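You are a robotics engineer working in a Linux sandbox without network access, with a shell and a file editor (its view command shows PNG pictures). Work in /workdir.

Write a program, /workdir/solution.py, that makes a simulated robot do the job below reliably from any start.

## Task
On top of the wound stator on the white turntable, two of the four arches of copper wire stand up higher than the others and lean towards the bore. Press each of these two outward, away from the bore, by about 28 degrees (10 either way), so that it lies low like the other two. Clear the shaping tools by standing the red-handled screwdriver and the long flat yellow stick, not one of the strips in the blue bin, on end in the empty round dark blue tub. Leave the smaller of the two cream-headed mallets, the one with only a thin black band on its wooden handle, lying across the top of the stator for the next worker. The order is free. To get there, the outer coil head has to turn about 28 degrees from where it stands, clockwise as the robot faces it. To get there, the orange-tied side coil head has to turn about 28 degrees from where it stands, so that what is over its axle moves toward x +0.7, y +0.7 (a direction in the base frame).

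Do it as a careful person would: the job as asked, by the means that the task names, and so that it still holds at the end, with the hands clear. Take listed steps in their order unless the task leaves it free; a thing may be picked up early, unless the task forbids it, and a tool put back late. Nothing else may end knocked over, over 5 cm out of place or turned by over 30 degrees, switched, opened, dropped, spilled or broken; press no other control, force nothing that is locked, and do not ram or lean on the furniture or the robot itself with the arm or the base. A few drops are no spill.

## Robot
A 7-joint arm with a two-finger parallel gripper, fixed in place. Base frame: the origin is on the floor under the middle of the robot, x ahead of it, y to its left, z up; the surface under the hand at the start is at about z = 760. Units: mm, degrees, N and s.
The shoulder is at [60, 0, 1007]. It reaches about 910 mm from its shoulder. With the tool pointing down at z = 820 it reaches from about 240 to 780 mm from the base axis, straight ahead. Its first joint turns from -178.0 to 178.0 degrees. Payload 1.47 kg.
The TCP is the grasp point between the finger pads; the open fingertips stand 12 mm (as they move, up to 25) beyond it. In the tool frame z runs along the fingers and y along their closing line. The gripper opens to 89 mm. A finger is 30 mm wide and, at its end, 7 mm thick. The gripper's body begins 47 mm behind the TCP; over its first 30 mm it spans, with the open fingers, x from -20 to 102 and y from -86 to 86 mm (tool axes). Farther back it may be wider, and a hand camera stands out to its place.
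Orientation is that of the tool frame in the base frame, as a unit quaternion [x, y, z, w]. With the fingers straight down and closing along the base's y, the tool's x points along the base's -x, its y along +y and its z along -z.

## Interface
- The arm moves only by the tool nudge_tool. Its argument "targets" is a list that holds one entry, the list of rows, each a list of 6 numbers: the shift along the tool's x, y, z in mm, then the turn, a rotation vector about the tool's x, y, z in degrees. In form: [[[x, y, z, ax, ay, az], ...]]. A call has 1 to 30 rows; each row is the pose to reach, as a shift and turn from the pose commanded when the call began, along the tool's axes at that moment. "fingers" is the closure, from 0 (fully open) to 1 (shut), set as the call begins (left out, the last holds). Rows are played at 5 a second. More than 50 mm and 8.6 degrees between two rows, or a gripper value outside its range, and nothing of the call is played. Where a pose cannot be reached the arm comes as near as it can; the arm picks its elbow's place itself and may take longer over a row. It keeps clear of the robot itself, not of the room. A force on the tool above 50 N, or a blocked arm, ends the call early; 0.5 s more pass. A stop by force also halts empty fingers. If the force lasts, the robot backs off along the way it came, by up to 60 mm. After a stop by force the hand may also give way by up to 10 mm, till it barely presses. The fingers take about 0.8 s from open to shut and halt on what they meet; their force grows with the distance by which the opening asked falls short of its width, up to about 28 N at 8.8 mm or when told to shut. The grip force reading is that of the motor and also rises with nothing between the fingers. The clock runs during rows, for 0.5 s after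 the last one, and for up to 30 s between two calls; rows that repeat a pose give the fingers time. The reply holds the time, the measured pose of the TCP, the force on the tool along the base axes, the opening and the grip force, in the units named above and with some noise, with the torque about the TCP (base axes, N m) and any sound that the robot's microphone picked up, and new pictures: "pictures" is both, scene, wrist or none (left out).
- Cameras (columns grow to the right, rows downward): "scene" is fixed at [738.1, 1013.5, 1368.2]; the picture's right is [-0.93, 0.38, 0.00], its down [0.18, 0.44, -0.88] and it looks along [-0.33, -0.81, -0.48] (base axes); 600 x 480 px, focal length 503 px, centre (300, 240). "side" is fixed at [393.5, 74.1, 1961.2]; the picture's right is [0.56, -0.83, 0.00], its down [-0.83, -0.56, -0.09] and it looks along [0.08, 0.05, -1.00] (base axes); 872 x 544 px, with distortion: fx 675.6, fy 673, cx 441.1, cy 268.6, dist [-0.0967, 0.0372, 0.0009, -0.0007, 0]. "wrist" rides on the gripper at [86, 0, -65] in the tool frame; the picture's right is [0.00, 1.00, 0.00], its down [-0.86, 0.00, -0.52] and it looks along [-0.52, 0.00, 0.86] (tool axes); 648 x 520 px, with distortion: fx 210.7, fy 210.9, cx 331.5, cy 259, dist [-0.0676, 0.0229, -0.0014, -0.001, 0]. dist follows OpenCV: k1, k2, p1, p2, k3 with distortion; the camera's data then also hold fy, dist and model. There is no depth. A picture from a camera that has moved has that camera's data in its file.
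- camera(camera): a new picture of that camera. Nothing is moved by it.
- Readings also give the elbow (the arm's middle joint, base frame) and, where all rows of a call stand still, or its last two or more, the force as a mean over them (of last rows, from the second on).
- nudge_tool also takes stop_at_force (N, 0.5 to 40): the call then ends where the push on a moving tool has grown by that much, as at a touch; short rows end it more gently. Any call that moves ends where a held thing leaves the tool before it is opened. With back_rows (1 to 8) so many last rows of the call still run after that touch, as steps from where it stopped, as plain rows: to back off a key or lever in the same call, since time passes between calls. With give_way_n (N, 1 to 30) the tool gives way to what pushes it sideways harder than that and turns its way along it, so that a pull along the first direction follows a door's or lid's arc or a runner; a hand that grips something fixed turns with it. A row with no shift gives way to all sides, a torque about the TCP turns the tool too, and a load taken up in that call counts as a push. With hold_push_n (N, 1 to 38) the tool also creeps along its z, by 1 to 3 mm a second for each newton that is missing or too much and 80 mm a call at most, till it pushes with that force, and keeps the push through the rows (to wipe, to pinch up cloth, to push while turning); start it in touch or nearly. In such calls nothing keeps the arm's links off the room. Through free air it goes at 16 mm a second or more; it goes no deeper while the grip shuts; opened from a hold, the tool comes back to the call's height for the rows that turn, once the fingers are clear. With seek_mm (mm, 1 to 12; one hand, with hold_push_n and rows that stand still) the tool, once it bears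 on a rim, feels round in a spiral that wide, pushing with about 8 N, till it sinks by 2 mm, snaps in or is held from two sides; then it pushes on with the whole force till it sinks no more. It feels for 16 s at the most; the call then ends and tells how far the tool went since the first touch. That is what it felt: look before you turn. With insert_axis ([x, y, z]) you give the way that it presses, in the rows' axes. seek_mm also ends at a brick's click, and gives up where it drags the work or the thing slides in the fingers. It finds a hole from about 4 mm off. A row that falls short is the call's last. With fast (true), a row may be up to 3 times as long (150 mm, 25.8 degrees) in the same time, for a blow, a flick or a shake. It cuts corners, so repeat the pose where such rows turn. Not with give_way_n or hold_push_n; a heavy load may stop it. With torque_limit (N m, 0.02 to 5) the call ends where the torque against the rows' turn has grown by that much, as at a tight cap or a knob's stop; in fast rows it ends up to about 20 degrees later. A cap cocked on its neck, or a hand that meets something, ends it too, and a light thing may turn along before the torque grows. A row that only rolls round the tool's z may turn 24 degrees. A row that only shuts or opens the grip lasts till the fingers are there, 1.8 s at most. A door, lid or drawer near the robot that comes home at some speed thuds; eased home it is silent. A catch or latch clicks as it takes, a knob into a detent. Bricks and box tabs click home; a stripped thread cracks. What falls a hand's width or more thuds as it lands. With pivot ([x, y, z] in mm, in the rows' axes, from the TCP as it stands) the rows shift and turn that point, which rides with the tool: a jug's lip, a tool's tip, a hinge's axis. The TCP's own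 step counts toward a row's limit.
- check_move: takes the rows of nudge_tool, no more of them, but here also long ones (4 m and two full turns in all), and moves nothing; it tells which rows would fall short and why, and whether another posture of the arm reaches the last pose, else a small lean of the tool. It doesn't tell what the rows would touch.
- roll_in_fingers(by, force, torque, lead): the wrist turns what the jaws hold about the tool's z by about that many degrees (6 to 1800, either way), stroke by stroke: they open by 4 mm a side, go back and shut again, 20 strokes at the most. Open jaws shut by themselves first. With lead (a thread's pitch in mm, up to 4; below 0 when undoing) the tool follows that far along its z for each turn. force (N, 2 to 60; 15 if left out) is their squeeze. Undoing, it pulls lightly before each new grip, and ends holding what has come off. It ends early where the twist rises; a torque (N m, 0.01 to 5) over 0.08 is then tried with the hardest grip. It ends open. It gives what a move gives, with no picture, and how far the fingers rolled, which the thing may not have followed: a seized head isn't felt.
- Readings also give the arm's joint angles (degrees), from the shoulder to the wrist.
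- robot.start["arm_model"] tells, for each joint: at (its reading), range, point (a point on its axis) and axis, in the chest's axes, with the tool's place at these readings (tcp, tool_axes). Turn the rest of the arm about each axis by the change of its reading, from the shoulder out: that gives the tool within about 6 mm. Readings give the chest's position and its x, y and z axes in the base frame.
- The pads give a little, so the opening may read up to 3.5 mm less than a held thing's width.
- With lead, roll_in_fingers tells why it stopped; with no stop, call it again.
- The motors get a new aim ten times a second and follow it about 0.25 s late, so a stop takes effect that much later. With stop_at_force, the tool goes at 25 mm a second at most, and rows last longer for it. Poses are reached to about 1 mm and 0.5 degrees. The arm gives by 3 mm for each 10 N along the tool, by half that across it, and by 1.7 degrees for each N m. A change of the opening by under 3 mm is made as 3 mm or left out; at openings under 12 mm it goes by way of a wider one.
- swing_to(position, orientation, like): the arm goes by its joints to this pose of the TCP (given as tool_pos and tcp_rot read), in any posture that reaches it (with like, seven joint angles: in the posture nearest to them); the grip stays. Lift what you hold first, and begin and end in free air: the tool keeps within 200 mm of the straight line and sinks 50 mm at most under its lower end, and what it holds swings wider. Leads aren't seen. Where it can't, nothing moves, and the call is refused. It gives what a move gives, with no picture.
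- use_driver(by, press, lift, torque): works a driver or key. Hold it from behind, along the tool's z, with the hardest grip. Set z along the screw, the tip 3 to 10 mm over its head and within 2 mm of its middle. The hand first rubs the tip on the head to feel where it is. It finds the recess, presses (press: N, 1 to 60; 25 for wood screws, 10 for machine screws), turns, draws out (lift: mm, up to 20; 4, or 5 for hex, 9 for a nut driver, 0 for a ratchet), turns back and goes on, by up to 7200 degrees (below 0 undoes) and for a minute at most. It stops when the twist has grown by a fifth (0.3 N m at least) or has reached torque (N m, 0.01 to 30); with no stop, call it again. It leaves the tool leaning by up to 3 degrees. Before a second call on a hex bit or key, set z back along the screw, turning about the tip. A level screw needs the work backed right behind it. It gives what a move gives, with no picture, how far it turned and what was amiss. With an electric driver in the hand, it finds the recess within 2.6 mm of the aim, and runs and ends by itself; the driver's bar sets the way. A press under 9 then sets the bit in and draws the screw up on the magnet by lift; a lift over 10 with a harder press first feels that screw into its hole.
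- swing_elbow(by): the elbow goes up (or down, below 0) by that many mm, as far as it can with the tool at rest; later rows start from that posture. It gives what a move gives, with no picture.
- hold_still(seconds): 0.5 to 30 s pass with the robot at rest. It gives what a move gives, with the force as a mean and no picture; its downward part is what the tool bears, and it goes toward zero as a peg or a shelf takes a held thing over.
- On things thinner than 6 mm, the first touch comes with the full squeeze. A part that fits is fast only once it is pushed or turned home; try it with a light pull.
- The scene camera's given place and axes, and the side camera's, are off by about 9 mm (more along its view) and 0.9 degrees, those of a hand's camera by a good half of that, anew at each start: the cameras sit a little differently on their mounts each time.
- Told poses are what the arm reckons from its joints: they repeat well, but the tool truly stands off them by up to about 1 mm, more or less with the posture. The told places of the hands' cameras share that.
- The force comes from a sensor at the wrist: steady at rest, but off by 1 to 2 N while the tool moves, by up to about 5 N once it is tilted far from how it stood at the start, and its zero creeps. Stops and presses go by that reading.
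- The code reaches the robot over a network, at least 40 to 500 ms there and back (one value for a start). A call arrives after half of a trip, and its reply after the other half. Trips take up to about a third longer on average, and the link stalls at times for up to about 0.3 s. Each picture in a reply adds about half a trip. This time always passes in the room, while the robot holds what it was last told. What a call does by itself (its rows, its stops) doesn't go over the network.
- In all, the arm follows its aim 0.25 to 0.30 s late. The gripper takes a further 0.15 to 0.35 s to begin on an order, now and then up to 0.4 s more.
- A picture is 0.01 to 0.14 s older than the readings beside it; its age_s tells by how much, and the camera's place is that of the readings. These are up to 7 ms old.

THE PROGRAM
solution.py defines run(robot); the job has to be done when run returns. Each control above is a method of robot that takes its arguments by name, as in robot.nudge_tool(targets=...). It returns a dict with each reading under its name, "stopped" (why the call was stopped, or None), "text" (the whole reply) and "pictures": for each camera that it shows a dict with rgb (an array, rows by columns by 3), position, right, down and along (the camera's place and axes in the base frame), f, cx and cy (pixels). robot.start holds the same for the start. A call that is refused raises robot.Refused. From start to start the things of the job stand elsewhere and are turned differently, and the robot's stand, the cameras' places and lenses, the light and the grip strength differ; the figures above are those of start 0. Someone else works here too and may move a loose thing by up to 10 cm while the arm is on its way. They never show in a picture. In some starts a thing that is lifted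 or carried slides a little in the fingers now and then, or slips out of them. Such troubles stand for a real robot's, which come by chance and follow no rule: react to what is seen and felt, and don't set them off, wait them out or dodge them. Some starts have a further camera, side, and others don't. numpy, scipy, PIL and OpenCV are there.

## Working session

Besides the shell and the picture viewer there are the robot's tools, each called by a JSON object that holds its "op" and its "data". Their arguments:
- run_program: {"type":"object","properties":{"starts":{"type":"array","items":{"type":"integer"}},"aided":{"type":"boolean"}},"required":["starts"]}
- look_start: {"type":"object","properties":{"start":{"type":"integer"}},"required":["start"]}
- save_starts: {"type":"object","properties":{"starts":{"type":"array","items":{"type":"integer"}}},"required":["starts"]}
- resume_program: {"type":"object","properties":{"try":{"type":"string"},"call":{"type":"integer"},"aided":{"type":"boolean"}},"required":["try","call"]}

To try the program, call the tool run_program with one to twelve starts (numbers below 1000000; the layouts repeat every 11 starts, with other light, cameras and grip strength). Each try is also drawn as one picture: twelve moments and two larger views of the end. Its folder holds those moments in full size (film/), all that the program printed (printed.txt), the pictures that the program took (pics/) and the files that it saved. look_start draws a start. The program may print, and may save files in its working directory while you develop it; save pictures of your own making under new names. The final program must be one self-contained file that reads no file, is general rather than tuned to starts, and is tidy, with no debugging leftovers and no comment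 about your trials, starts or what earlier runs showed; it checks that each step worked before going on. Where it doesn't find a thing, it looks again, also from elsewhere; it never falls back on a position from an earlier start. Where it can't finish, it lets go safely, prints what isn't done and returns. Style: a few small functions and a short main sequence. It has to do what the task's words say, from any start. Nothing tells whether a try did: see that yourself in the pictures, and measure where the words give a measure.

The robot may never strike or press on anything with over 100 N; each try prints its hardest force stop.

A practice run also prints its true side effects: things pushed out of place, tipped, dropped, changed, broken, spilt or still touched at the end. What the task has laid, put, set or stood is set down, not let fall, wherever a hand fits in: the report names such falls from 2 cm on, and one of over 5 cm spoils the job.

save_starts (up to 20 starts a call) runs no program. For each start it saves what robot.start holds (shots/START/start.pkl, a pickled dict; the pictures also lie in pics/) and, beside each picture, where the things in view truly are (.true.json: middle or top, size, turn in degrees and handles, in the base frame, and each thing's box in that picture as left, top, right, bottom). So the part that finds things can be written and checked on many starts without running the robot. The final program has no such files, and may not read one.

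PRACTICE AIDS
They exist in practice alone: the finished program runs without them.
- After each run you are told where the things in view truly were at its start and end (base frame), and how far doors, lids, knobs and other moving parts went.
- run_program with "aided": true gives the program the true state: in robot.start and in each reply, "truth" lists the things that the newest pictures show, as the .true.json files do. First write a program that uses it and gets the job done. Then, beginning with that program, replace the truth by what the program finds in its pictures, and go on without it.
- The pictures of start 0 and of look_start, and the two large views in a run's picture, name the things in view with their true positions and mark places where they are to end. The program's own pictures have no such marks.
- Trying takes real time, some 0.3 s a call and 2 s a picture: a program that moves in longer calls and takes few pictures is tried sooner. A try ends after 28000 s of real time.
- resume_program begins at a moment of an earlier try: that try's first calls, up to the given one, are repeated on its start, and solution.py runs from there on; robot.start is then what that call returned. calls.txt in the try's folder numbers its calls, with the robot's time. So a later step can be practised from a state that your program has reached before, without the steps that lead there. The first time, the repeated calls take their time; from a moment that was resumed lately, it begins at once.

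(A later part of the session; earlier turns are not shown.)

{"op": "run_program", "data": {"starts": [12,16,18,19,21,22,25,28], "aided": true}}

```text
start 12: the program ran to its end; ended at 409 s after 216 calls; force stops 0; side effects: none; picture: runs/024_start12/film.png
truly, at the start (base frame, mm): outer coil head middle [501.0, 118.0, 971.0], turned to -28.0 degrees (shut -30.0, open 14.0); orange-tied side coil head middle [494.0, 174.0, 973.0], turned to -28.0 degrees (shut -30.0, open 14.0); red screwdriver middle [311.0, 441.0, 769.0], turned -123.0 degrees; dark blue tub middle [453.0, 377.0, 803.0], turned -88.0 degrees; yellow slot stick middle [486.0, 537.0, 769.0], turned -85.0 degrees; small nylon mallet middle [521.0, -54.0, 774.0], turned -154.0 degrees; wound stator middle [468.0, 148.0, 872.0], turned -135.0 degrees; untied side coil head middle [438.0, 118.0, 964.0], turned to -0.0 degrees (shut -30.0, open 14.0); inner coil head middle [438.0, 182.0, 964.0], turned to -0.0 degrees (shut -30.0, open 36.0); insulation paper strip middle [432.0, -49.0, 760.0], its own corners [[376.0, -33.0, 760.0], [375.0, -42.0, 760.0], [488.0, -65.0, 760.0], [490.0, -56.0, 760.0]], 100% lying open
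truly, at the end (base frame, mm): outer coil head middle [513.0, 116.0, 962.0], turned to -1.3 degrees (shut -30.0, open 14.0); orange-tied side coil head middle [498.0, 184.0, 966.0], turned to -5.3 degrees (shut -30.0, open 14.0); red screwdriver middle [473.0, 380.0, 841.0], turned -11.0 degrees; dark blue tub middle [447.0, 379.0, 803.0], turned -89.0 degrees; yellow slot stick middle [405.0, 389.0, 836.0], turned 167.0 degrees; small nylon mallet middle [474.0, 126.0, 982.0], turned -82.0 degrees; wound stator middle [468.0, 147.0, 872.0], turned -129.0 degrees; untied side coil head middle [442.0, 115.0, 964.0], turned to -0.3 degrees (shut -30.0, open 14.0); inner coil head middle [435.0, 178.0, 964.0], turned to -0.2 degrees (shut -30.0, open 36.0); turntable middle [470.0, 150.0, 776.0], turned to 6.1 degrees (shut 0.0, open 360.0); turntable base middle [470.0, 150.0, 765.0], turned -90.0 degrees; insulation paper strip middle [647.0, 116.0, 760.0], its own corners [[652.0, 171.0, 760.0], [635.0, 62.0, 760.0], [641.0, 61.0, 760.0], [659.0, 170.0, 760.0]], 100% lying open; nylon shaping mandrel middle [726.0, 283.0, 832.0], turned -90.0 degrees; insulation paper strip middle [432.0, -49.0, 760.0], its own corners [[376.0, -33.0, 760.0], [375.0, -42.0, 760.0], [488.0, -65.0, 760.0], [490.0, -56.0, 760.0]], 100% lying open
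truly, parts that move: outer coil head turns from -30 (shut) to 14 (open) degrees: -28 at the start, -28 to -1.3 on the way, -1.3 at the end; orange-tied side coil head turns from -30 (shut) to 14 (open) degrees: -28 at the start, -28 to -5.3 on the way, -5.3 at the end; untied side coil head turns from -30 (shut) to 14 (open) degrees: -0 at the start, -0.3 to -0 on the way, -0.3 at the end; inner coil head turns from -30 (shut) to 36 (open) degrees: -0 at the start, -0.2 to -0 on the way, -0.2 at the end; turntable turns from 0 (shut) to 360 (open) degrees: 0 at the start, -0.9 to 6.1 on the way, 6.1 at the end; cradle roller turns from 0 (shut) to 360 (open) degrees: -0 at the start, -0 to -0 on the way, -0 at the end; tongs arm turns from 0 (shut) to 17 (open) degrees: -0 at the start, -0 to -0 on the way, -0 at the end; cradle roller turns from 0 (shut) to 360 (open) degrees: -0 at the start, -0 to -0 on the way, -0 at the end

start 16: the program ran to its end; ended at 380 s after 212 calls; force stops 0; side effects: none; picture: runs/024_start16/film.png
truly, at the start (base frame, mm): outer coil head middle [501.0, 118.0, 971.0], turned to -28.0 degrees (shut -30.0, open 14.0); orange-tied side coil head middle [494.0, 174.0, 973.0], turned to -28.0 degrees (shut -30.0, open 14.0); red screwdriver middle [326.0, 371.0, 769.0], turned -96.0 degrees; dark blue tub middle [423.0, 348.0, 803.0], turned -18.0 degrees; yellow slot stick middle [486.0, 537.0, 769.0], turned -85.0 degrees; small nylon mallet middle [521.0, -54.0, 774.0], turned -154.0 degrees; wound stator middle [468.0, 148.0, 872.0], turned -135.0 degrees; untied side coil head middle [438.0, 118.0, 964.0], turned to -0.0 degrees (shut -30.0, open 14.0); inner coil head middle [438.0, 182.0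, 964.0], turned to -0.0 degrees (shut -30.0, open 36.0)
truly, at the end (base frame, mm): outer coil head middle [511.0, 113.0, 962.0], turned to -0.2 degrees (shut -30.0, open 14.0); orange-tied side coil head middle [500.0, 183.0, 965.0], turned to -3.1 degrees (shut -30.0, open 14.0); red screwdriver middle [430.0, 366.0, 841.0], turned -25.0 degrees; dark blue tub middle [420.0, 347.0, 803.0], turned -21.0 degrees; yellow slot stick middle [380.0, 359.0, 836.0], turned 165.0 degrees; small nylon mallet middle [474.0, 127.0, 982.0], turned -85.0 degrees; wound stator middle [468.0, 148.0, 872.0], turned -132.0 degrees; untied side coil head middle [440.0, 116.0, 964.0], turned to -0.2 degrees (shut -30.0, open 14.0); inner coil head middle [437.0, 180.0, 964.0], turned to -0.1 degrees (shut -30.0, open 36.0); turntable middle [470.0, 150.0, 776.0], turned to 2.8 degrees (shut 0.0, open 360.0); turntable base middle [470.0, 150.0, 765.0], turned -90.0 degrees; insulation paper strip middle [647.0, 116.0, 760.0], its own corners [[652.0, 171.0, 760.0], [635.0, 62.0, 760.0], [641.0, 61.0, 760.0], [659.0, 170.0, 760.0]], 100% lying open; nylon shaping mandrel middle [726.0, 283.0, 832.0], turned -90.0 degrees; insulation paper strip middle [432.0, -49.0, 760.0], its own corners [[376.0, -33.0, 760.0], [375.0, -42.0, 760.0], [488.0, -65.0, 760.0], [490.0, -56.0, 760.0]], 100% lying open
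truly, parts that move: outer coil head turns from -30 (shut) to 14 (open) degrees: -28 at the start, -28 to -0.2 on the way, -0.2 at the end; orange-tied side coil head turns from -30 (shut) to 14 (open) degrees: -28 at the start, -28 to -3.1 on the way, -3.1 at the end; untied side coil head turns from -30 (shut) to 14 (open) degrees: -0 at the start, -0.3 to -0 on the way, -0.2 at the end; inner coil head turns from -30 (shut) to 36 (open) degrees: -0 at the start, -0.1 to -0 on the way, -0.1 at the end; turntable turns from 0 (shut) to 360 (open) degrees: 0 at the start, -0.4 to 6 on the way, 2.8 at the end; cradle roller turns from 0 (shut) to 360 (open) degrees: -0 at the start, -0 to -0 on the way, -0 at the end; cradle roller turns from 0 (shut) to 360 (open) degrees: -0 at the start, -0 to -0 on the way, -0 at the end; cradle roller turns from 0 (shut) to 360 (open) degrees: -0 at the start, -0 to -0 on the way, -0 at the end

start 18: the program ran to its end; ended at 556 s after 265 calls; force stops 0; side effects: none; picture: runs/024_start18/film.png
truly, at the start (base frame, mm): outer coil head middle [451.0, 68.0, 971.0], turned to -28.0 degrees (shut -30.0, open 14.0); orange-tied side coil head middle [444.0, 124.0, 973.0], turned to -28.0 degrees (shut -30.0, open 14.0); red screwdriver middle [245.0, 263.0, 769.0], turned -69.0 degrees; dark blue tub middle [362.0, 326.0, 803.0], turned -11.0 degrees; yellow slot stick middle [436.0, 487.0, 769.0], turned -85.0 degrees; small nylon mallet middle [471.0, -104.0, 774.0], turned -154.0 degrees; wound stator middle [418.0, 98.0, 872.0], turned -135.0 degrees; inner coil head middle [388.0, 132.0, 964.0], turned to -0.0 degrees (shut -30.0, open 36.0); flat file middle [399.0, 501.0, 767.0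], turned -7.0 degrees; orange tie scrap middle [322.0, 477.0, 760.0], its own corners [[317.0, 493.0, 760.0], [317.0, 478.0, 760.0], [327.0, 462.0, 760.0], [326.0, 493.0, 760.0]], 100% lying open; tongs arm middle [371.0, 606.0, 800.0], turned to -0.0 degrees (shut 0.0, open 17.0); untied side coil head middle [388.0, 68.0, 964.0], turned to -0.0 degrees (shut -30.0, open 14.0); lacing thread cone middle [393.0, 667.0, 847.0], turned -90.0 degrees; cradle roller middle [539.0, 437.0, 792.0], turned to -0.0 degrees (shut 0.0, open 360.0); paper offcut middle [500.0, 386.0, 760.0], its own corners [[497.0, 398.0, 760.0], [495.0, 374.0, 760.0], [503.0, 374.0, 760.0], [505.0, 397.0, 760.0]], 100% lying open; coil tongs middle [368.0, 608.0, 773.0], turned -29.0 degrees
truly, at the end (base frame, mm): outer coil head middle [460.0, 62.0, 961.0], turned to 0.9 degrees (shut -30.0, open 14.0); orange-tied side coil head middle [451.0, 132.0, 965.0], turned to -3.8 degrees (shut -30.0, open 14.0); red screwdriver middle [362.0, 349.0, 841.0], turned -29.0 degrees; dark blue tub middle [361.0, 325.0, 803.0], turned -12.0 degrees; yellow slot stick middle [319.0, 327.0, 835.0], turned 180.0 degrees; small nylon mallet middle [422.0, 76.0, 982.0], turned -91.0 degrees; wound stator middle [418.0, 98.0, 872.0], turned -134.0 degrees; untied side coil head middle [389.0, 67.0, 964.0], turned to -0.3 degrees (shut -30.0, open 14.0); inner coil head middle [388.0, 131.0, 964.0], turned to -0.2 degrees (shut -30.0, open 36.0); turntable middle [420.0, 100.0, 776.0], turned to 1.4 degrees (shut 0.0, open 360.0); nylon shaping mandrel middle [676.0, 233.0, 832.0], turned -90.0 degrees; insulation paper strip middle [597.0, 66.0, 760.0], its own corners [[602.0, 121.0, 760.0], [585.0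, 12.0, 760.0], [591.0, 11.0, 760.0], [609.0, 120.0, 760.0]], 100% lying open; insulation paper strip middle [382.0, -99.0, 760.0], its own corners [[326.0, -83.0, 760.0], [324.0, -92.0, 760.0], [438.0, -115.0, 760.0], [440.0, -106.0, 760.0]], 100% lying open
truly, parts that move: outer coil head turns from -30 (shut) to 14 (open) degrees: -28 at the start, -28 to 0.9 on the way, 0.9 at the end; orange-tied side coil head turns from -30 (shut) to 14 (open) degrees: -28 at the start, -28 to -3.8 on the way, -3.8 at the end; inner coil head turns from -30 (shut) to 36 (open) degrees: -0 at the start, -0.2 to -0 on the way, -0.2 at the end; tongs arm turns from 0 (shut) to 17 (open) degrees: -0 at the start, -0 to -0 on the way, -0 at the end; untied side coil head turns from -30 (shut) to 14 (open) degrees: -0 at the start, -0.3 to -0 on the way, -0.3 at the end; cradle roller turns from 0 (shut) to 360 (open) degrees: -0 at the start, -0 to -0 on the way, -0 at the end; turntable turns from 0 (shut) to 360 (open) degrees: 0 at the start, -0.5 to 4.2 on the way, 1.4 at the end; long-nose pliers handle turns from 0 (shut) to 32 (open) degrees: 0 at the start, 0 to 0 on the way, 0 at the end

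start 19: the program ran to its end; ended at 412 s after 214 calls; force stops 0; side effects: none; picture: runs/024_start19/film.png
truly, at the start (base frame, mm): outer coil head middle [438.0, -271.0, 971.0], turned to -28.0 degrees (shut -30.0, open 14.0); orange-tied side coil head middle [473.0, -226.0, 973.0], turned to -28.0 degrees (shut -30.0, open 14.0); red screwdriver middle [570.0, 103.0, 769.0], turned -46.0 degrees; dark blue tub middle [535.0, -35.0, 803.0], turned -106.0 degrees; yellow slot stick middle [724.0, 37.0, 769.0], turned -130.0 degrees; small nylon mallet middle [330.0, -407.0, 774.0], turned 161.0 degrees; wound stator middle [435.0, -226.0, 872.0], turned -180.0 degrees; untied side coil head middle [393.0, -226.0, 964.0], turned to -0.0 degrees (shut -30.0, open 14.0); inner coil head middle [438.0, -181.0, 964.0], turned to -0.0 degrees (shut -30.0, open 36.0)
truly, at the end (base frame, mm): outer coil head middle [444.0, -281.0, 962.0], turned to -1.1 degrees (shut -30.0, open 14.0); orange-tied side coil head middle [482.0, -222.0, 966.0], turned to -5.8 degrees (shut -30.0, open 14.0); red screwdriver middle [553.0, -23.0, 841.0], turned -89.0 degrees; dark blue tub middle [531.0, -33.0, 803.0], turned -109.0 degrees; yellow slot stick middle [511.0, 4.0, 836.0], turned 118.0 degrees; small nylon mallet middle [425.0, -247.0, 982.0], turned -128.0 degrees; wound stator middle [435.0, -227.0, 872.0], turned -174.0 degrees; untied side coil head middle [393.0, -231.0, 964.0], turned to -0.3 degrees (shut -30.0, open 14.0); inner coil head middle [434.0, -182.0, 964.0], turned to -0.2 degrees (shut -30.0, open 36.0); turntable middle [439.0, -226.0, 776.0], turned to 5.7 degrees (shut 0.0, open 360.0); turntable base middle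 [439.0, -226.0, 765.0], turned -135.0 degrees; insulation paper strip middle [539.0, -375.0, 760.0], its own corners [[582.0, -340.0, 760.0], [492.0, -405.0, 760.0], [497.0, -411.0, 760.0], [586.0, -346.0, 760.0]], 100% lying open; nylon shaping mandrel middle [713.0, -313.0, 832.0], turned -135.0 degrees; insulation paper strip middle [271.0, -340.0, 760.0], its own corners [[242.0, -290.0, 760.0], [235.0, -295.0, 760.0], [299.0, -391.0, 760.0], [307.0, -386.0, 760.0]], 100% lying open
truly, parts that move: outer coil head turns from -30 (shut) to 14 (open) degrees: -28 at the start, -28 to -1.1 on the way, -1.1 at the end; orange-tied side coil head turns from -30 (shut) to 14 (open) degrees: -28 at the start, -28 to -5.8 on the way, -5.8 at the end; untied side coil head turns from -30 (shut) to 14 (open) degrees: -0 at the start, -0.3 to -0 on the way, -0.3 at the end; inner coil head turns from -30 (shut) to 36 (open) degrees: -0 at the start, -0.2 to -0 on the way, -0.2 at the end; turntable turns from 0 (shut) to 360 (open) degrees: 0 at the start, -0.8 to 5.8 on the way, 5.7 at the end; cradle roller turns from 0 (shut) to 360 (open) degrees: -0 at the start, -0 to -0 on the way, -0 at the end; tongs arm turns from 0 (shut) to 17 (open) degrees: -0 at the start, -0 to -0 on the way, -0 at the end; cradle roller turns from 0 (shut) to 360 (open) degrees: -0 at the start, -0 to -0 on the way, -0 at the end

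start 21: the program ran to its end; ended at 471 s after 236 calls; force stops 0; side effects: none; picture: runs/024_start21/film.png
truly, at the start (base frame, mm): outer coil head middle [551.0, 118.0, 971.0], turned to -28.0 degrees (shut -30.0, open 14.0); orange-tied side coil head middle [544.0, 174.0, 973.0], turned to -28.0 degrees (shut -30.0, open 14.0); red screwdriver middle [338.0, 334.0, 769.0], turned -113.0 degrees; dark blue tub middle [455.0, 331.0, 803.0], turned -90.0 degrees; yellow slot stick middle [536.0, 537.0, 769.0], turned -85.0 degrees; small nylon mallet middle [571.0, -54.0, 774.0], turned -154.0 degrees; wound stator middle [518.0, 148.0, 872.0], turned -135.0 degrees; untied side coil head middle [488.0, 118.0, 964.0], turned to -0.0 degrees (shut -30.0, open 14.0); inner coil head middle [488.0, 182.0, 964.0], turned to -0.0 degrees (shut -30.0, open 36.0); insulation paper strip middle [482.0, -49.0, 760.0], its own corners [[426.0, -34.0, 760.0], [425.0, -42.0, 760.0], [538.0, -65.0, 760.0], [540.0, -56.0, 760.0]], 100% lying open
truly, at the end (base frame, mm): outer coil head middle [563.0, 115.0, 962.0], turned to -0.5 degrees (shut -30.0, open 14.0); orange-tied side coil head middle [548.0, 184.0, 966.0], turned to -5.0 degrees (shut -30.0, open 14.0); red screwdriver middle [453.0, 358.0, 841.0], turned -104.0 degrees; dark blue tub middle [448.0, 331.0, 803.0], turned -95.0 degrees; yellow slot stick middle [408.0, 343.0, 836.0], turned 167.0 degrees; small nylon mallet middle [524.0, 125.0, 982.0], turned -85.0 degrees; wound stator middle [518.0, 147.0, 872.0], turned -129.0 degrees; untied side coil head middle [492.0, 115.0, 964.0], turned to -0.3 degrees (shut -30.0, open 14.0); inner coil head middle [486.0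, 178.0, 964.0], turned to -0.2 degrees (shut -30.0, open 36.0); turntable middle [520.0, 150.0, 776.0], turned to 6.0 degrees (shut 0.0, open 360.0); turntable base middle [520.0, 150.0, 765.0], turned -90.0 degrees; insulation paper strip middle [482.0, -49.0, 760.0], its own corners [[426.0, -34.0, 760.0], [425.0, -42.0, 760.0], [538.0, -65.0, 760.0], [540.0, -56.0, 760.0]], 100% lying open; insulation paper strip middle [697.0, 116.0, 760.0], its own corners [[702.0, 171.0, 760.0], [685.0, 62.0, 760.0], [691.0, 61.0, 760.0], [709.0, 170.0, 760.0]], 100% lying open; thread offcut middle [340.0, 127.0, 761.0]
truly, parts that move: outer coil head turns from -30 (shut) to 14 (open) degrees: -28 at the start, -28 to -0.5 on the way, -0.5 at the end; orange-tied side coil head turns from -30 (shut) to 14 (open) degrees: -28 at the start, -28 to -5 on the way, -5 at the end; untied side coil head turns from -30 (shut) to 14 (open) degrees: -0 at the start, -0.3 to -0 on the way, -0.3 at the end; inner coil head turns from -30 (shut) to 36 (open) degrees: -0 at the start, -0.2 to -0 on the way, -0.2 at the end; turntable turns from 0 (shut) to 360 (open) degrees: 0 at the start, -0.3 to 6.2 on the way, 6 at the end; cradle roller turns from 0 (shut) to 360 (open) degrees: -0 at the start, -0 to -0 on the way, -0 at the end; tongs arm turns from 0 (shut) to 17 (open) degrees: -0 at the start, -0 to -0 on the way, -0 at the end; cradle roller turns from 0 (shut) to 360 (open) degrees: -0 at the start, -0 to -0 on the way, -0 at the end

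start 22: the program ran to its end; ended at 438 s after 228 calls; force stops 0; side effects: none; picture: runs/024_start22/film.png
truly, at the start (base frame, mm): outer coil head middle [551.0, 68.0, 971.0], turned to -28.0 degrees (shut -30.0, open 14.0); orange-tied side coil head middle [544.0, 124.0, 973.0], turned to -28.0 degrees (shut -30.0, open 14.0); red screwdriver middle [394.0, 444.0, 769.0], turned 2.0 degrees; dark blue tub middle [462.0, 310.0, 803.0], turned 91.0 degrees; yellow slot stick middle [536.0, 487.0, 769.0], turned -85.0 degrees; small nylon mallet middle [571.0, -104.0, 774.0], turned -154.0 degrees; wound stator middle [518.0, 98.0, 872.0], turned -135.0 degrees
truly, at the end (base frame, mm): outer coil head middle [562.0, 65.0, 962.0], turned to -0.6 degrees (shut -30.0, open 14.0); orange-tied side coil head middle [548.0, 134.0, 966.0], turned to -4.7 degrees (shut -30.0, open 14.0); red screwdriver middle [457.0, 326.0, 841.0], turned 101.0 degrees; dark blue tub middle [455.0, 301.0, 803.0], turned 78.0 degrees; yellow slot stick middle [443.0, 301.0, 816.0], turned -168.0 degrees; small nylon mallet middle [522.0, 76.0, 982.0], turned -85.0 degrees; wound stator middle [518.0, 97.0, 872.0], turned -130.0 degrees; untied side coil head middle [491.0, 65.0, 964.0], turned to -0.2 degrees (shut -30.0, open 14.0); inner coil head middle [486.0, 129.0, 964.0], turned to -0.2 degrees (shut -30.0, open 36.0); turntable middle [520.0, 100.0, 776.0], turned to 5.2 degrees (shut 0.0, open 360.0); turntable base middle [520.0, 100.0, 765.0], turned -90.0 degrees; insulation paper strip middle [482.0, -99.0, 760.0], its own corners [[426.0, -84.0, 760.0], [424.0, -92.0, 760.0], [538.0, -115.0, 760.0], [540.0, -106.0, 760.0]], 100%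 lying open; insulation paper strip middle [697.0, 66.0, 760.0], its own corners [[702.0, 121.0, 760.0], [685.0, 12.0, 760.0], [691.0, 11.0, 760.0], [709.0, 120.0, 760.0]], 100% lying open; thread offcut middle [340.0, 77.0, 761.0]
truly, parts that move: outer coil head turns from -30 (shut) to 14 (open) degrees: -28 at the start, -28 to -0.6 on the way, -0.6 at the end; orange-tied side coil head turns from -30 (shut) to 14 (open) degrees: -28 at the start, -28 to -4.7 on the way, -4.7 at the end; inner coil head turns from -30 (shut) to 36 (open) degrees: -0 at the start, -0.2 to -0 on the way, -0.2 at the end; untied side coil head turns from -30 (shut) to 14 (open) degrees: -0 at the start, -0.3 to -0 on the way, -0.2 at the end; turntable turns from 0 (shut) to 360 (open) degrees: 0 at the start, -1 to 5.3 on the way, 5.2 at the end; cradle roller turns from 0 (shut) to 360 (open) degrees: -0 at the start, -0 to -0 on the way, -0 at the end; tongs arm turns from 0 (shut) to 17 (open) degrees: -0 at the start, -0 to -0 on the way, -0 at the end; cradle roller turns from 0 (shut) to 360 (open) degrees: -0 at the start, -0 to -0 on the way, -0 at the end

start 25: the program ran to its end; ended at 511 s after 269 calls; force stops 0; side effects: none; picture: runs/024_start25/film.png
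truly, at the start (base frame, mm): outer coil head middle [509.0, -271.0, 971.0], turned to -28.0 degrees (shut -30.0, open 14.0); orange-tied side coil head middle [543.0, -226.0, 973.0], turned to -28.0 degrees (shut -30.0, open 14.0); red screwdriver middle [576.0, 37.0, 769.0], turned -119.0 degrees; dark blue tub middle [629.0, -49.0, 803.0], turned -135.0 degrees; yellow slot stick middle [794.0, 37.0, 769.0], turned -130.0 degrees; small nylon mallet middle [401.0, -407.0, 774.0], turned 161.0 degrees; wound stator middle [506.0, -226.0, 872.0], turned -180.0 degrees; untied side coil head middle [464.0, -226.0, 964.0], turned to -0.0 degrees (shut -30.0, open 14.0); inner coil head middle [509.0, -181.0, 964.0], turned to -0.0 degrees (shut -30.0, open 36.0); insulation paper strip middle [342.0, -340.0, 760.0], its own corners [[313.0, -290.0, 760.0], [306.0, -295.0, 760.0], [370.0, -391.0, 760.0], [378.0, -386.0, 760.0]], 100% lying open
truly, at the end (base frame, mm): outer coil head middle [512.0, -281.0, 962.0], turned to -1.4 degrees (shut -30.0, open 14.0); orange-tied side coil head middle [553.0, -224.0, 966.0], turned to -6.7 degrees (shut -30.0, open 14.0); red screwdriver middle [658.0, -50.0, 841.0], turned -36.0 degrees; dark blue tub middle [629.0, -49.0, 803.0], turned -135.0 degrees; yellow slot stick middle [623.0, -40.0, 815.0], turned 122.0 degrees; small nylon mallet middle [492.0, -244.0, 983.0], turned -136.0 degrees; wound stator middle [506.0, -227.0, 872.0], turned -177.0 degrees; untied side coil head middle [464.0, -228.0, 964.0], turned to -0.3 degrees (shut -30.0, open 14.0); inner coil head middle [507.0, -182.0, 964.0], turned to -0.2 degrees (shut -30.0, open 36.0); turntable middle [509.0, -226.0, 776.0], turned to 2.6 degrees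 (shut 0.0, open 360.0); turntable base middle [509.0, -226.0, 765.0], turned -135.0 degrees; insulation paper strip middle [342.0, -340.0, 760.0], its own corners [[313.0, -290.0, 760.0], [306.0, -295.0, 760.0], [370.0, -391.0, 760.0], [378.0, -386.0, 760.0]], 100% lying open; insulation paper strip middle [610.0, -375.0, 760.0], its own corners [[653.0, -340.0, 760.0], [563.0, -405.0, 760.0], [567.0, -410.0, 760.0], [657.0, -346.0, 760.0]], 100% lying open; thread offcut middle [365.0, -115.0, 761.0]
truly, parts that move: outer coil head turns from -30 (shut) to 14 (open) degrees: -28 at the start, -28 to -1.4 on the way, -1.4 at the end; orange-tied side coil head turns from -30 (shut) to 14 (open) degrees: -28 at the start, -28 to -6.7 on the way, -6.7 at the end; untied side coil head turns from -30 (shut) to 14 (open) degrees: -0 at the start, -0.3 to -0 on the way, -0.3 at the end; inner coil head turns from -30 (shut) to 36 (open) degrees: -0 at the start, -0.2 to -0 on the way, -0.2 at the end; turntable turns from 0 (shut) to 360 (open) degrees: 0 at the start, -1.7 to 3.6 on the way, 2.6 at the end; cradle roller turns from 0 (shut) to 360 (open) degrees: -0 at the start, -0 to -0 on the way, -0 at the end; tongs arm turns from 0 (shut) to 17 (open) degrees: -0 at the start, -0 to -0 on the way, -0 at the end; cradle roller turns from 0 (shut) to 360 (open) degrees: -0 at the start, -0 to -0 on the way, -0 at the end

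start 28: the program ran to its end; ended at 481 s after 239 calls; force stops 0; side effects: none; picture: runs/024_start28/film.png
truly, at the start (base frame, mm): outer coil head middle [368.0, -483.0, 971.0], turned to -28.0 degrees (shut -30.0, open 14.0); orange-tied side coil head middle [402.0, -438.0, 973.0], turned to -28.0 degrees (shut -30.0, open 14.0); red screwdriver middle [468.0, -112.0, 769.0], turned 48.0 degrees; dark blue tub middle [487.0, -219.0, 803.0], turned 59.0 degrees; yellow slot stick middle [653.0, -175.0, 769.0], turned -130.0 degrees; small nylon mallet middle [259.0, -619.0, 774.0], turned 161.0 degrees; wound stator middle [365.0, -438.0, 872.0], turned -180.0 degrees; untied side coil head middle [322.0, -438.0, 964.0], turned to -0.0 degrees (shut -30.0, open 14.0); inner coil head middle [368.0, -394.0, 964.0], turned to -0.0 degrees (shut -30.0, open 36.0)
truly, at the end (base frame, mm): outer coil head middle [372.0, -493.0, 962.0], turned to -1.5 degrees (shut -30.0, open 14.0); orange-tied side coil head middle [414.0, -435.0, 962.0], turned to 2.5 degrees (shut -30.0, open 14.0); red screwdriver middle [504.0, -212.0, 841.0], turned 91.0 degrees; dark blue tub middle [486.0, -220.0, 803.0], turned 58.0 degrees; yellow slot stick middle [445.0, -231.0, 835.0], turned -167.0 degrees; small nylon mallet middle [353.0, -458.0, 981.0], turned -132.0 degrees; wound stator middle [365.0, -439.0, 872.0], turned -176.0 degrees; untied side coil head middle [323.0, -441.0, 964.0], turned to -0.3 degrees (shut -30.0, open 14.0); inner coil head middle [365.0, -394.0, 964.0], turned to -0.2 degrees (shut -30.0, open 36.0); turntable middle [368.0, -438.0, 776.0], turned to 3.8 degrees (shut 0.0, open 360.0); insulation paper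 strip middle [200.0, -552.0, 760.0], its own corners [[172.0, -502.0, 760.0], [164.0, -507.0, 760.0], [229.0, -603.0, 760.0], [236.0, -598.0, 760.0]], 100% lying open; thread offcut middle [224.0, -327.0, 761.0]; insulation paper strip middle [469.0, -588.0, 760.0], its own corners [[512.0, -552.0, 760.0], [422.0, -617.0, 760.0], [426.0, -623.0, 760.0], [516.0, -558.0, 760.0]], 100% lying open
truly, parts that move: outer coil head turns from -30 (shut) to 14 (open) degrees: -28 at the start, -28 to -1.5 on the way, -1.5 at the end; orange-tied side coil head turns from -30 (shut) to 14 (open) degrees: -28 at the start, -28 to 2.5 on the way, 2.5 at the end; untied side coil head turns from -30 (shut) to 14 (open) degrees: -0 at the start, -0.3 to -0 on the way, -0.3 at the end; inner coil head turns from -30 (shut) to 36 (open) degrees: -0 at the start, -0.2 to -0 on the way, -0.2 at the end; tongs arm turns from 0 (shut) to 17 (open) degrees: -0 at the start, -0 to -0 on the way, -0 at the end; turntable turns from 0 (shut) to 360 (open) degrees: 0 at the start, -5.1 to 4.2 on the way, 3.8 at the end; long-nose pliers handle turns from 0 (shut) to 32 (open) degrees: 0 at the start, 0 to 0 on the way, 0 at the end; cradle roller turns from 0 (shut) to 360 (open) degrees: -0 at the start, -0 to -0 on the way, -0 at the end
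```

```bash
cd /workdir; ls; ls dev; wc -l solution.py; ls runs 2>/dev/null | tail -20
```

```text
all.txt
dev
lg.sh
mont.py
pics
pm.py
runs
shots
solution.py
start0
sub.py
v
base.py
build.sh
cal0.py
clean.py
e1.py
e10.py
e2.py
e3.py
e4.py
e5.py
e6.py
e7.py
e7h.py
e8.py
e9.py
hand.py
off.py
p0_head.py
p1_arm.py
p1_arm2.py
p2_eye.py
p3_room.py
p4_job.py
p9_log.py
shots.py
st0.py
t_2.py
t_arch.py
t_col.py
t_eye.py
t_hand.py
t_ik.py
t_m.py
t_plan.py
t_sg.py
t_shape.py
t_st.py
t_sw.py
t_tub.py
t_v.py
x1.py
x2.py
1064 solution.py
022_start11
022_start12
022_start13
022_start14
022_start15
022_start16
022_start17
022_start18
022_start19
022_start20
022_start21
023_start5
024_start12
024_start16
024_start18
024_start19
024_start21
024_start22
024_start25
024_start28
```

```bash
cd /workdir; cat dev/p4_job.py
```

```text
# ---------------------------------------------------------------- pressing the coil heads

def find_stator(cell):
    pictures = locate(cell, STATOR)
    centre = cell.seen[STATOR].p
    cell.mark(STATOR, [[*level(centre, HIGH_CREST), 83], [*level(centre, BENCH + 24), 102]])
    return pictures


def touch_arch(cell, angle, radius, across):
    """Lowers the shut fingers onto an arch, their long side along the bearing `across`."""
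    point = level(cell.seen[STATOR].p + radius * heading(angle), HIGH_CREST + FINGERTIP + 14)
    travel(cell, Pose(point, tilted(heading(across) * (np.sign(heading(across) @ point) or 1), 0)))
    cell.arm.touch(LOW_CREST + FINGERTIP - 14)


def leave_arch(arm, angle):
    arm.slide(UP * 15 - 6 * heading(angle))
    arm.slide(UP * (HIGH_CREST + FINGERTIP + 25 - arm.p[2]))


def arch_height(cell, angle, across):
    """The height of an arch where it lies when it is low."""
    touch_arch(cell, angle, 58, across)
    height = cell.arm.p[2] - FINGERTIP
    leave_arch(cell.arm, angle)
    if height < LOW_CREST - 12:
        raise Trouble("no coil head is felt")
    return height


def press_arch(cell, angle, radius, height):
    """Presses an arch down and outward, along the arc that it turns on, to a height."""
    touch_arch(cell, angle, radius, angle)
    for _ in range(12):
        if cell.arm.p[2] < height + FINGERTIP or cell.arm.slide(3 * (0.7 * heading(angle) - UP)):
            break
    leave_arch(cell.arm, angle)


def press_coil_heads(cell):
    """Presses the outer arch, and then the side arch that it overlaps, to the height of the low ones."""
    above = find_stator(cell)
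    if cell.high_side is None:
        pictures = stator_views(cell, cell.seen[STATOR].p)
        calibrate(cell.album + above + pictures)
        cell.seen[STATOR] = spot_in(pictures, STATOR, cell.seen[STATOR].p, 40)
        cell.high_side = raised_side(cell.scan(pictures), cell.seen[STATOR].p)
        cell.album += above
    outer, side = cell.high_side - 51, cell.high_side + 39
    cell.arm.grip(0)
    low = arch_height(cell, outer + 180, outer)
    arches = [(outer, 50, low), (side, 44, low - 2.7)]
    for _ in range(2):
        for arch in arches:
            press_arch(cell, *arch)
        arches = [(angle, 50, low - 0.5) for angle, _, _ in arches if arch_height(cell, angle, side) > low + 5]
    if arches:
        raise Trouble("a coil head still stands high")


# ---------------------------------------------------------------- taking and letting go

Grasp = namedtuple("Grasp", "pose joints width key")


def find_lying(cell, shape):
    """Finds a thing on the bench, and the clutter round it."""
    cell.scan(locate(cell, shape))
    spot = cell.seen[shape]
    cell.forget(string(*(spot.p + np.outer(shape.ends, spot.axis)), shape.girth + 3))


def grasps(cell, shape, along, width, tilts):
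    """Scored ways to take a lying thing at a place along its axis, with the fingertips down on the bench."""
    spot, arm = cell.seen[shape], cell.arm
    point, toward = spot.p + along * spot.axis, unit(spot.axis * FLAT)
    for side, tilt in itertools.product((1, -1), tilts):
        R = tilted(side * toward, side * tilt)
        z = BENCH + (FINGERTIP + 1) * -R[2, 2] + 15 * abs(R[2, 0])
        pose = Pose(point + R[:, 2] * (z - point[2]) / R[2, 2], R)
        joints = arm.posture(pose)
        if joints is None or arm.margin(arm.solve(raised(pose, 60), joints)) < 5:
            continue
        room, key = cell.room_at(joints, width + 22), (shape.name, along, side, tilt)
        if room > -3:
            score = min(room, 12) + min(arm.margin(joints), 20) / 4 - 15 * abs(R[:, 2] @ spot.axis)
            yield score - 3 * cell.tried.count(key), Grasp(pose, joints, width, key)


def best_grasp(cell, shape, along, width, tilts):
    options = list(grasps(cell, shape, along, width, tilts))
    if not options:
        raise Trouble(f"the hand has no room to take the {shape.name}")
    return max(options, key=lambda option: option[0])[1]


def in_hand(cell, shape, pose, along):
    """A place along the axis of a thing whose lower end is on the bench, in the axes of a grasp that has centred it."""
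    spot = cell.seen[shape]
    middle = level(spot.p, BENCH + 2 - min(spot.axis[2] * end for end in shape.ends))
    return pose.R.T @ (middle + along * spot.axis - pose.p) * [1, 0, 1]


def check_grip(cell, grasp):
    if abs(cell.arm.width - grasp.width) > 4.5:
        raise Trouble("the thing is not in the fingers")


def pick_up(cell, shape, grasp):
    """Takes a thing, and returns the pose at which the fingers shut."""
    arm = cell.arm
    cell.tried.append(grasp.key)
    arm.grip(grasp.width + 22)
    hover = raised(grasp.pose, 60)
    travel(cell, hover, arm.solve(hover, grasp.joints))
    if not still_there(cell, shape, cell.snap(), (14, 6)):
        raise Trouble(f"the {shape.name} has been moved")
    arm.land(grasp.pose.p[2], 4)
    arm.slide(UP * 2)
    arm.grip(0)
    check_grip(cell, grasp)
    cell.taken_from = Pose(arm.p, arm.R)
    cell.load = string(*(in_hand(cell, shape, cell.taken_from, end) for end in shape.ends), shape.girth)
    arm.slide(UP * 10, step=4)
    arm.slide(UP * 55)
    check_grip(cell, grasp)
    return cell.taken_from


def let_go(cell):
    """Opens the fingers a little, so that the thing settles between them, and then wide."""
    for by in (4, 18):
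        cell.arm.grip(cell.arm.width + by)
    cell.load, cell.taken_from = np.zeros((0, 4)), None


def put_down(cell, pose):
    """Sets what the hand holds down at a pose, or below the hand if that cannot be reached, and lifts the hand."""
    arm = cell.arm
    if pose is not None and arm.width > 3:
        with contextlib.suppress(Trouble):
            arm.slide(UP * np.clip(1000 - arm.p[2], 0, 110))
            travel(cell, raised(pose, 40))
        for _ in range(4):
            if arm.touch(max(arm.p[2] - 100, BENCH + 10), step=4.0):
                break
    let_go(cell)
    arm.slide(UP * np.clip(1050 - arm.p[2], 0, 110))


# ---------------------------------------------------------------- standing the tools in the tub

# A stance: where along its axis a tool is taken, how wide it is there, where its foot is, how far from the tub's
# middle the foot is set, how the tool leans toward the rim, and the turns about its own axis in which it may stand.
Stance = namedtuple("Stance", "along width foot offset lean spins")
STANCES = {
    SCREWDRIVER: [Stance(68, 6, -43, 24, 0, range(0, 360, 30))],
    STICK: [Stance(-40, 18.5, 72.5, 34, 8, (0, 180)), Stance(38, 17, -72.5, 33, 8, (0, 180))],
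}
INSET = 10


def standing(pictures, tub, shape):
    """Columns along a tool that stands in the tub, or None. Every way for it to stand is tried on the pictures."""
    disc = grid(np.zeros(3), 48, 4).reshape(-1, 3)
    feet = disc[(spread(disc) < 42) & (disc % 8 == 0).all(1)] + level(tub, TUB_FLOOR)
    axes = disc[spread(disc) < TUB_MOUTH] + level(tub, TUB_RIM) - feet[:, None]
    axes /= np.linalg.norm(axes, axis=2, keepdims=True)
    best, colour = (0.3, None), shape.parts[0][0]
    for foot in {stance.foot for stance in STANCES[shape]}:
        like, clear = np.mean([picture.shows(colour, feet[:, None] + abs(along - foot) * axes)
                               for picture in pictures for along in np.linspace(*shape.coloured, 8)], 0)
        scores = like / np.maximum(clear, 0.5)
        if scores.max() > best[0]:
            i, j = np.nonzero(scores > 0.88 * scores.max())
            start = feet[i].mean(0)
            best = scores.max(), string(start, start + np.ptp(shape.ends) * unit(axes[i, j].mean(0)), shape.girth)
    return best[1]


def tools_in_tub(cell):
    """Finds the tub, and tells which tools stand in it."""
    pictures = locate(cell, TUB)
    tub = cell.seen[TUB].p
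    cell.mark(TUB, [[*tub, TUB_RADIUS]])
    for shape in STANCES:
        cell.known.pop(shape, None)
        columns = standing(pictures, tub, shape)
        if columns is not None:
            cell.mark(shape, columns)
    cell.scan(pictures)
    return [shape for shape in STANCES if shape in cell.known]


def upright_pose(cell, shape, stance, held, least_room):
    """The best pose, posture and lean direction for standing a tool that is taken in the pose `held`, or None."""
    arm, tub = cell.arm, cell.seen[TUB].p
    foot = in_hand(cell, shape, held, stance.foot)
    axis = unit(in_hand(cell, shape, held, stance.along) - foot)
    erect = np.array([np.cross([0, 1, 0], axis), [0, 1, 0], axis])
    others = np.vstack([np.zeros((0, 4))] + [cell.known[other] for other in STANCES if other in cell.known])
    hand, body, options = hand_balls(stance.width + 22), string(foot, foot + 140 * axis, shape.girth), []
    for angle, spin in itertools.product(range(0, 360, 15), stance.spins):
        R = turn(heading(angle + 90), stance.lean) @ turn(UP, angle + spin) @ erect
        pose = Pose(level(tub + stance.offset * heading(angle), TUB_FLOOR) - R @ foot, R)
        inset = Pose(pose.p - INSET * heading(angle), R)
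        room = min(cell.room(np.vstack([placed(hand, pose), placed(hand, inset)])), gap(placed(body, inset), others))
        if room > least_room and spread(pose.p - 250 * R[:, 2]) < 620:
            options.append((min(room, 14) + 3 * R[:, 2] @ unit(tub * FLAT), pose, heading(angle)))
    for _, pose, toward in sorted(options, key=lambda option: -option[0])[:60]:
        joints = arm.posture(pose)
        hover = None if joints is None else arm.solve(raised(pose, 110), joints)
        if min(arm.margin(joints), arm.margin(hover)) > 10 + least_room and np.abs(hover - joints).max() < 35:
            if len(cell.load) or cell.room_at(joints, stance.width + 22) > least_room:
                return pose, hover, toward
    return None


def plan_standing(cell, shape):
    """The best stance and grasp from which a tool can be stood in the tub, or None."""
    options = [(score, stance, grasp) for stance in STANCES[shape] for score, grasp in grasps(
        cell, shape, stance.along, stance.width, np.sign(stance.foot) * np.array([0, 10, 20, 30]))]
    for room, (_, stance, grasp) in itertools.product((7, 2), sorted(options, key=lambda option: -option[0])):
        if upright_pose(cell, shape, stance, grasp.pose, room):
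            return stance, grasp
    return None


def turn_round(cell, shape):
    """Lays a tool down again, turned about its middle so that the hand has room to take it by its end."""
    spot, grasp = cell.seen[shape], best_grasp(cell, shape, 0, 2 * shape.girth + 2, (0,))
    for R in sorted((turn(UP, angle) for angle in range(45, 360, 45)), key=lambda R: -(spot.p * FLAT) @ R @ spot.axis):
        cell.seen[shape] = spot._replace(axis=R @ spot.axis)
        joints = cell.arm.posture(Pose(grasp.pose.p, R @ grasp.pose.R))
        free = cell.room(string(*(spot.p + UP * 12 + np.outer(shape.ends, R @ spot.axis)), shape.girth)) > 0
        fits = free and joints is not None and cell.room_at(joints, grasp.width + 22) > 0 and plan_standing(cell, shape)
        cell.seen[shape] = spot
        if fits:
            held = pick_up(cell, shape, grasp)
            return put_down(cell, Pose(held.p, R @ held.R))


def carry_over_tub(cell, shape, stance, held):
    """Looks at the tub once more and brings the tool upright over it; returns its pose and the way it is to lean."""
    tub = cell.seen[TUB].p
    aside = heading(bearing(tub) + 90)
    aside *= np.sign(aside @ (tub - cell.seen[STATOR].p))
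    if not still_there(cell, TUB, view(cell, tub + 90 * aside, 260), 6):
        tools_in_tub(cell)
    plan = upright_pose(cell, shape, stance, held, -2)
    if plan is None:
        raise Trouble("the tub cannot be reached")
    pose, joints, toward = plan
    travel(cell, Pose(pose.p + UP * 110 - INSET * toward, pose.R), joints)
    return pose, toward


def seat_foot(arm, toward, lean):
    """Moves a tool's foot out and sets it down. A leaning tool slips unless its foot is near the wall, yet free of
    it, so its foot is swung against the wall and a little way back."""
    twist = 0.4 * lean * np.cross(UP, toward)
    arm.slide(UP * 4)
    arm.slide(INSET * toward, 1.5, -twist)
    arm.slide(np.zeros(3), twist=twist)
    arm.touch(arm.p[2] - 10, arm.p[2] - 4, step=1.0)


def stand_tool(cell, shape):
    arm = cell.arm
    if shape in tools_in_tub(cell):
        return
    find_lying(cell, shape)
    plan = plan_standing(cell, shape)
    if plan is None:
        turn_round(cell, shape)
        raise Trouble(f"the hand has no room to take the {shape.name} to the tub")
    stance, grasp = plan
    pose, toward = carry_over_tub(cell, shape, stance, pick_up(cell, shape, grasp))
    check_grip(cell, grasp)
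    arm.land(pose.p[2], 12)
    seat_foot(arm, toward, stance.lean)
    let_go(cell)
    arm.slide(turn(np.cross(UP, toward), stance.lean) @ UP * 75 - 15 * arm.R[:, 2])
    if shape not in tools_in_tub(cell):
        raise Trouble(f"the {shape.name} does not stand in the tub")


# ---------------------------------------------------------------- laying the mallet

BALANCE, MALLET_SLOPE, HANDLE_DEPTH = -35, 3, 10


def mallet_on_stator(cell):
    pictures = find_stator(cell)
    centre = cell.seen[STATOR].p
    spot = spot_in(pictures, MALLET._replace(height=LOW_CREST + HANDLE_DEPTH), centre, 60)
    balanced = spread(spot.p + BALANCE * spot.axis - centre) < 35
    return spot.score > 0.8 * MALLET.least and balanced and abs(spot.p[2] - LOW_CREST) < 35


def lying_pose(cell, held):
    """The pose that lays the mallet level across the stator, in the dips between its arches."""
    arm, spot = cell.arm, cell.seen[MALLET]
    rest = in_hand(cell, MALLET, held, BALANCE + 10)
    levelled = turn(unit(np.cross(spot.axis, UP)), MALLET_SLOPE) @ held.R
    options = []
    for angle in (cell.high_side or 0) - 6 + np.arange(0, 360, 90):
        R = turn(UP, angle - bearing(spot.axis)) @ levelled
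        pose = Pose(level(cell.seen[STATOR].p, LOW_CREST + HANDLE_DEPTH) - R @ rest, R)
        joints = arm.posture(pose)
        if arm.margin(joints) > 12:
            options.append((np.abs(joints - arm.joints).max(), pose))
    if not options:
        raise Trouble("the stator cannot be reached")
    return min(options, key=lambda option: option[0])[1]


def lay_mallet(cell):
    arm = cell.arm
    if mallet_on_stator(cell):
        return
    find_lying(cell, MALLET)
    grasp = best_grasp(cell, MALLET, BALANCE, 25, (0, 12, -12))
    held = pick_up(cell, MALLET, grasp)
    for _ in range(3):
        pose = lying_pose(cell, held)
        travel(cell, raised(pose, 70))
        if still_there(cell, STATOR, cell.snap(), 14):
            break
        find_stator(cell)
    else:
        raise Trouble("the stator does not stay put")
    check_grip(cell, grasp)
    arm.land(pose.p[2], 18)
    let_go(cell)
    arm.slide(UP * 70)
    if not mallet_on_stator(cell):
        raise Trouble("the mallet does not lie on the stator")


# ---------------------------------------------------------------- the job

def look_round(cell):
    cell.album += survey(cell, (-35, 0, 35), 560)
    calibrate(cell.album)


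def persist(cell, step, *things):
    """Tries a step a few times, putting back what the hand holds in between; returns why it never worked."""
    for _ in range(8):
        try:
            return step(cell, *things)
        except Exception as trouble:
            reason = str(trouble) or "an unknown fault"
        with contextlib.suppress(cell.arm.robot.Refused):
            put_down(cell, cell.taken_from)
        cell.clutter = cell.clutter[:0]
    return reason


def run(robot):
    cell = Cell(robot)
    steps = [("looking over the bench", look_round), ("pressing the coil heads down", press_coil_heads),
             ("standing the screwdriver in the tub", stand_tool, SCREWDRIVER),
             ("standing the stick in the tub", stand_tool, STICK), ("laying the mallet on the stator", lay_mallet)]
    for name, *step in steps:
        reason = persist(cell, *step)
        if reason:
            print(f"Not done: {name} ({reason}).")
```

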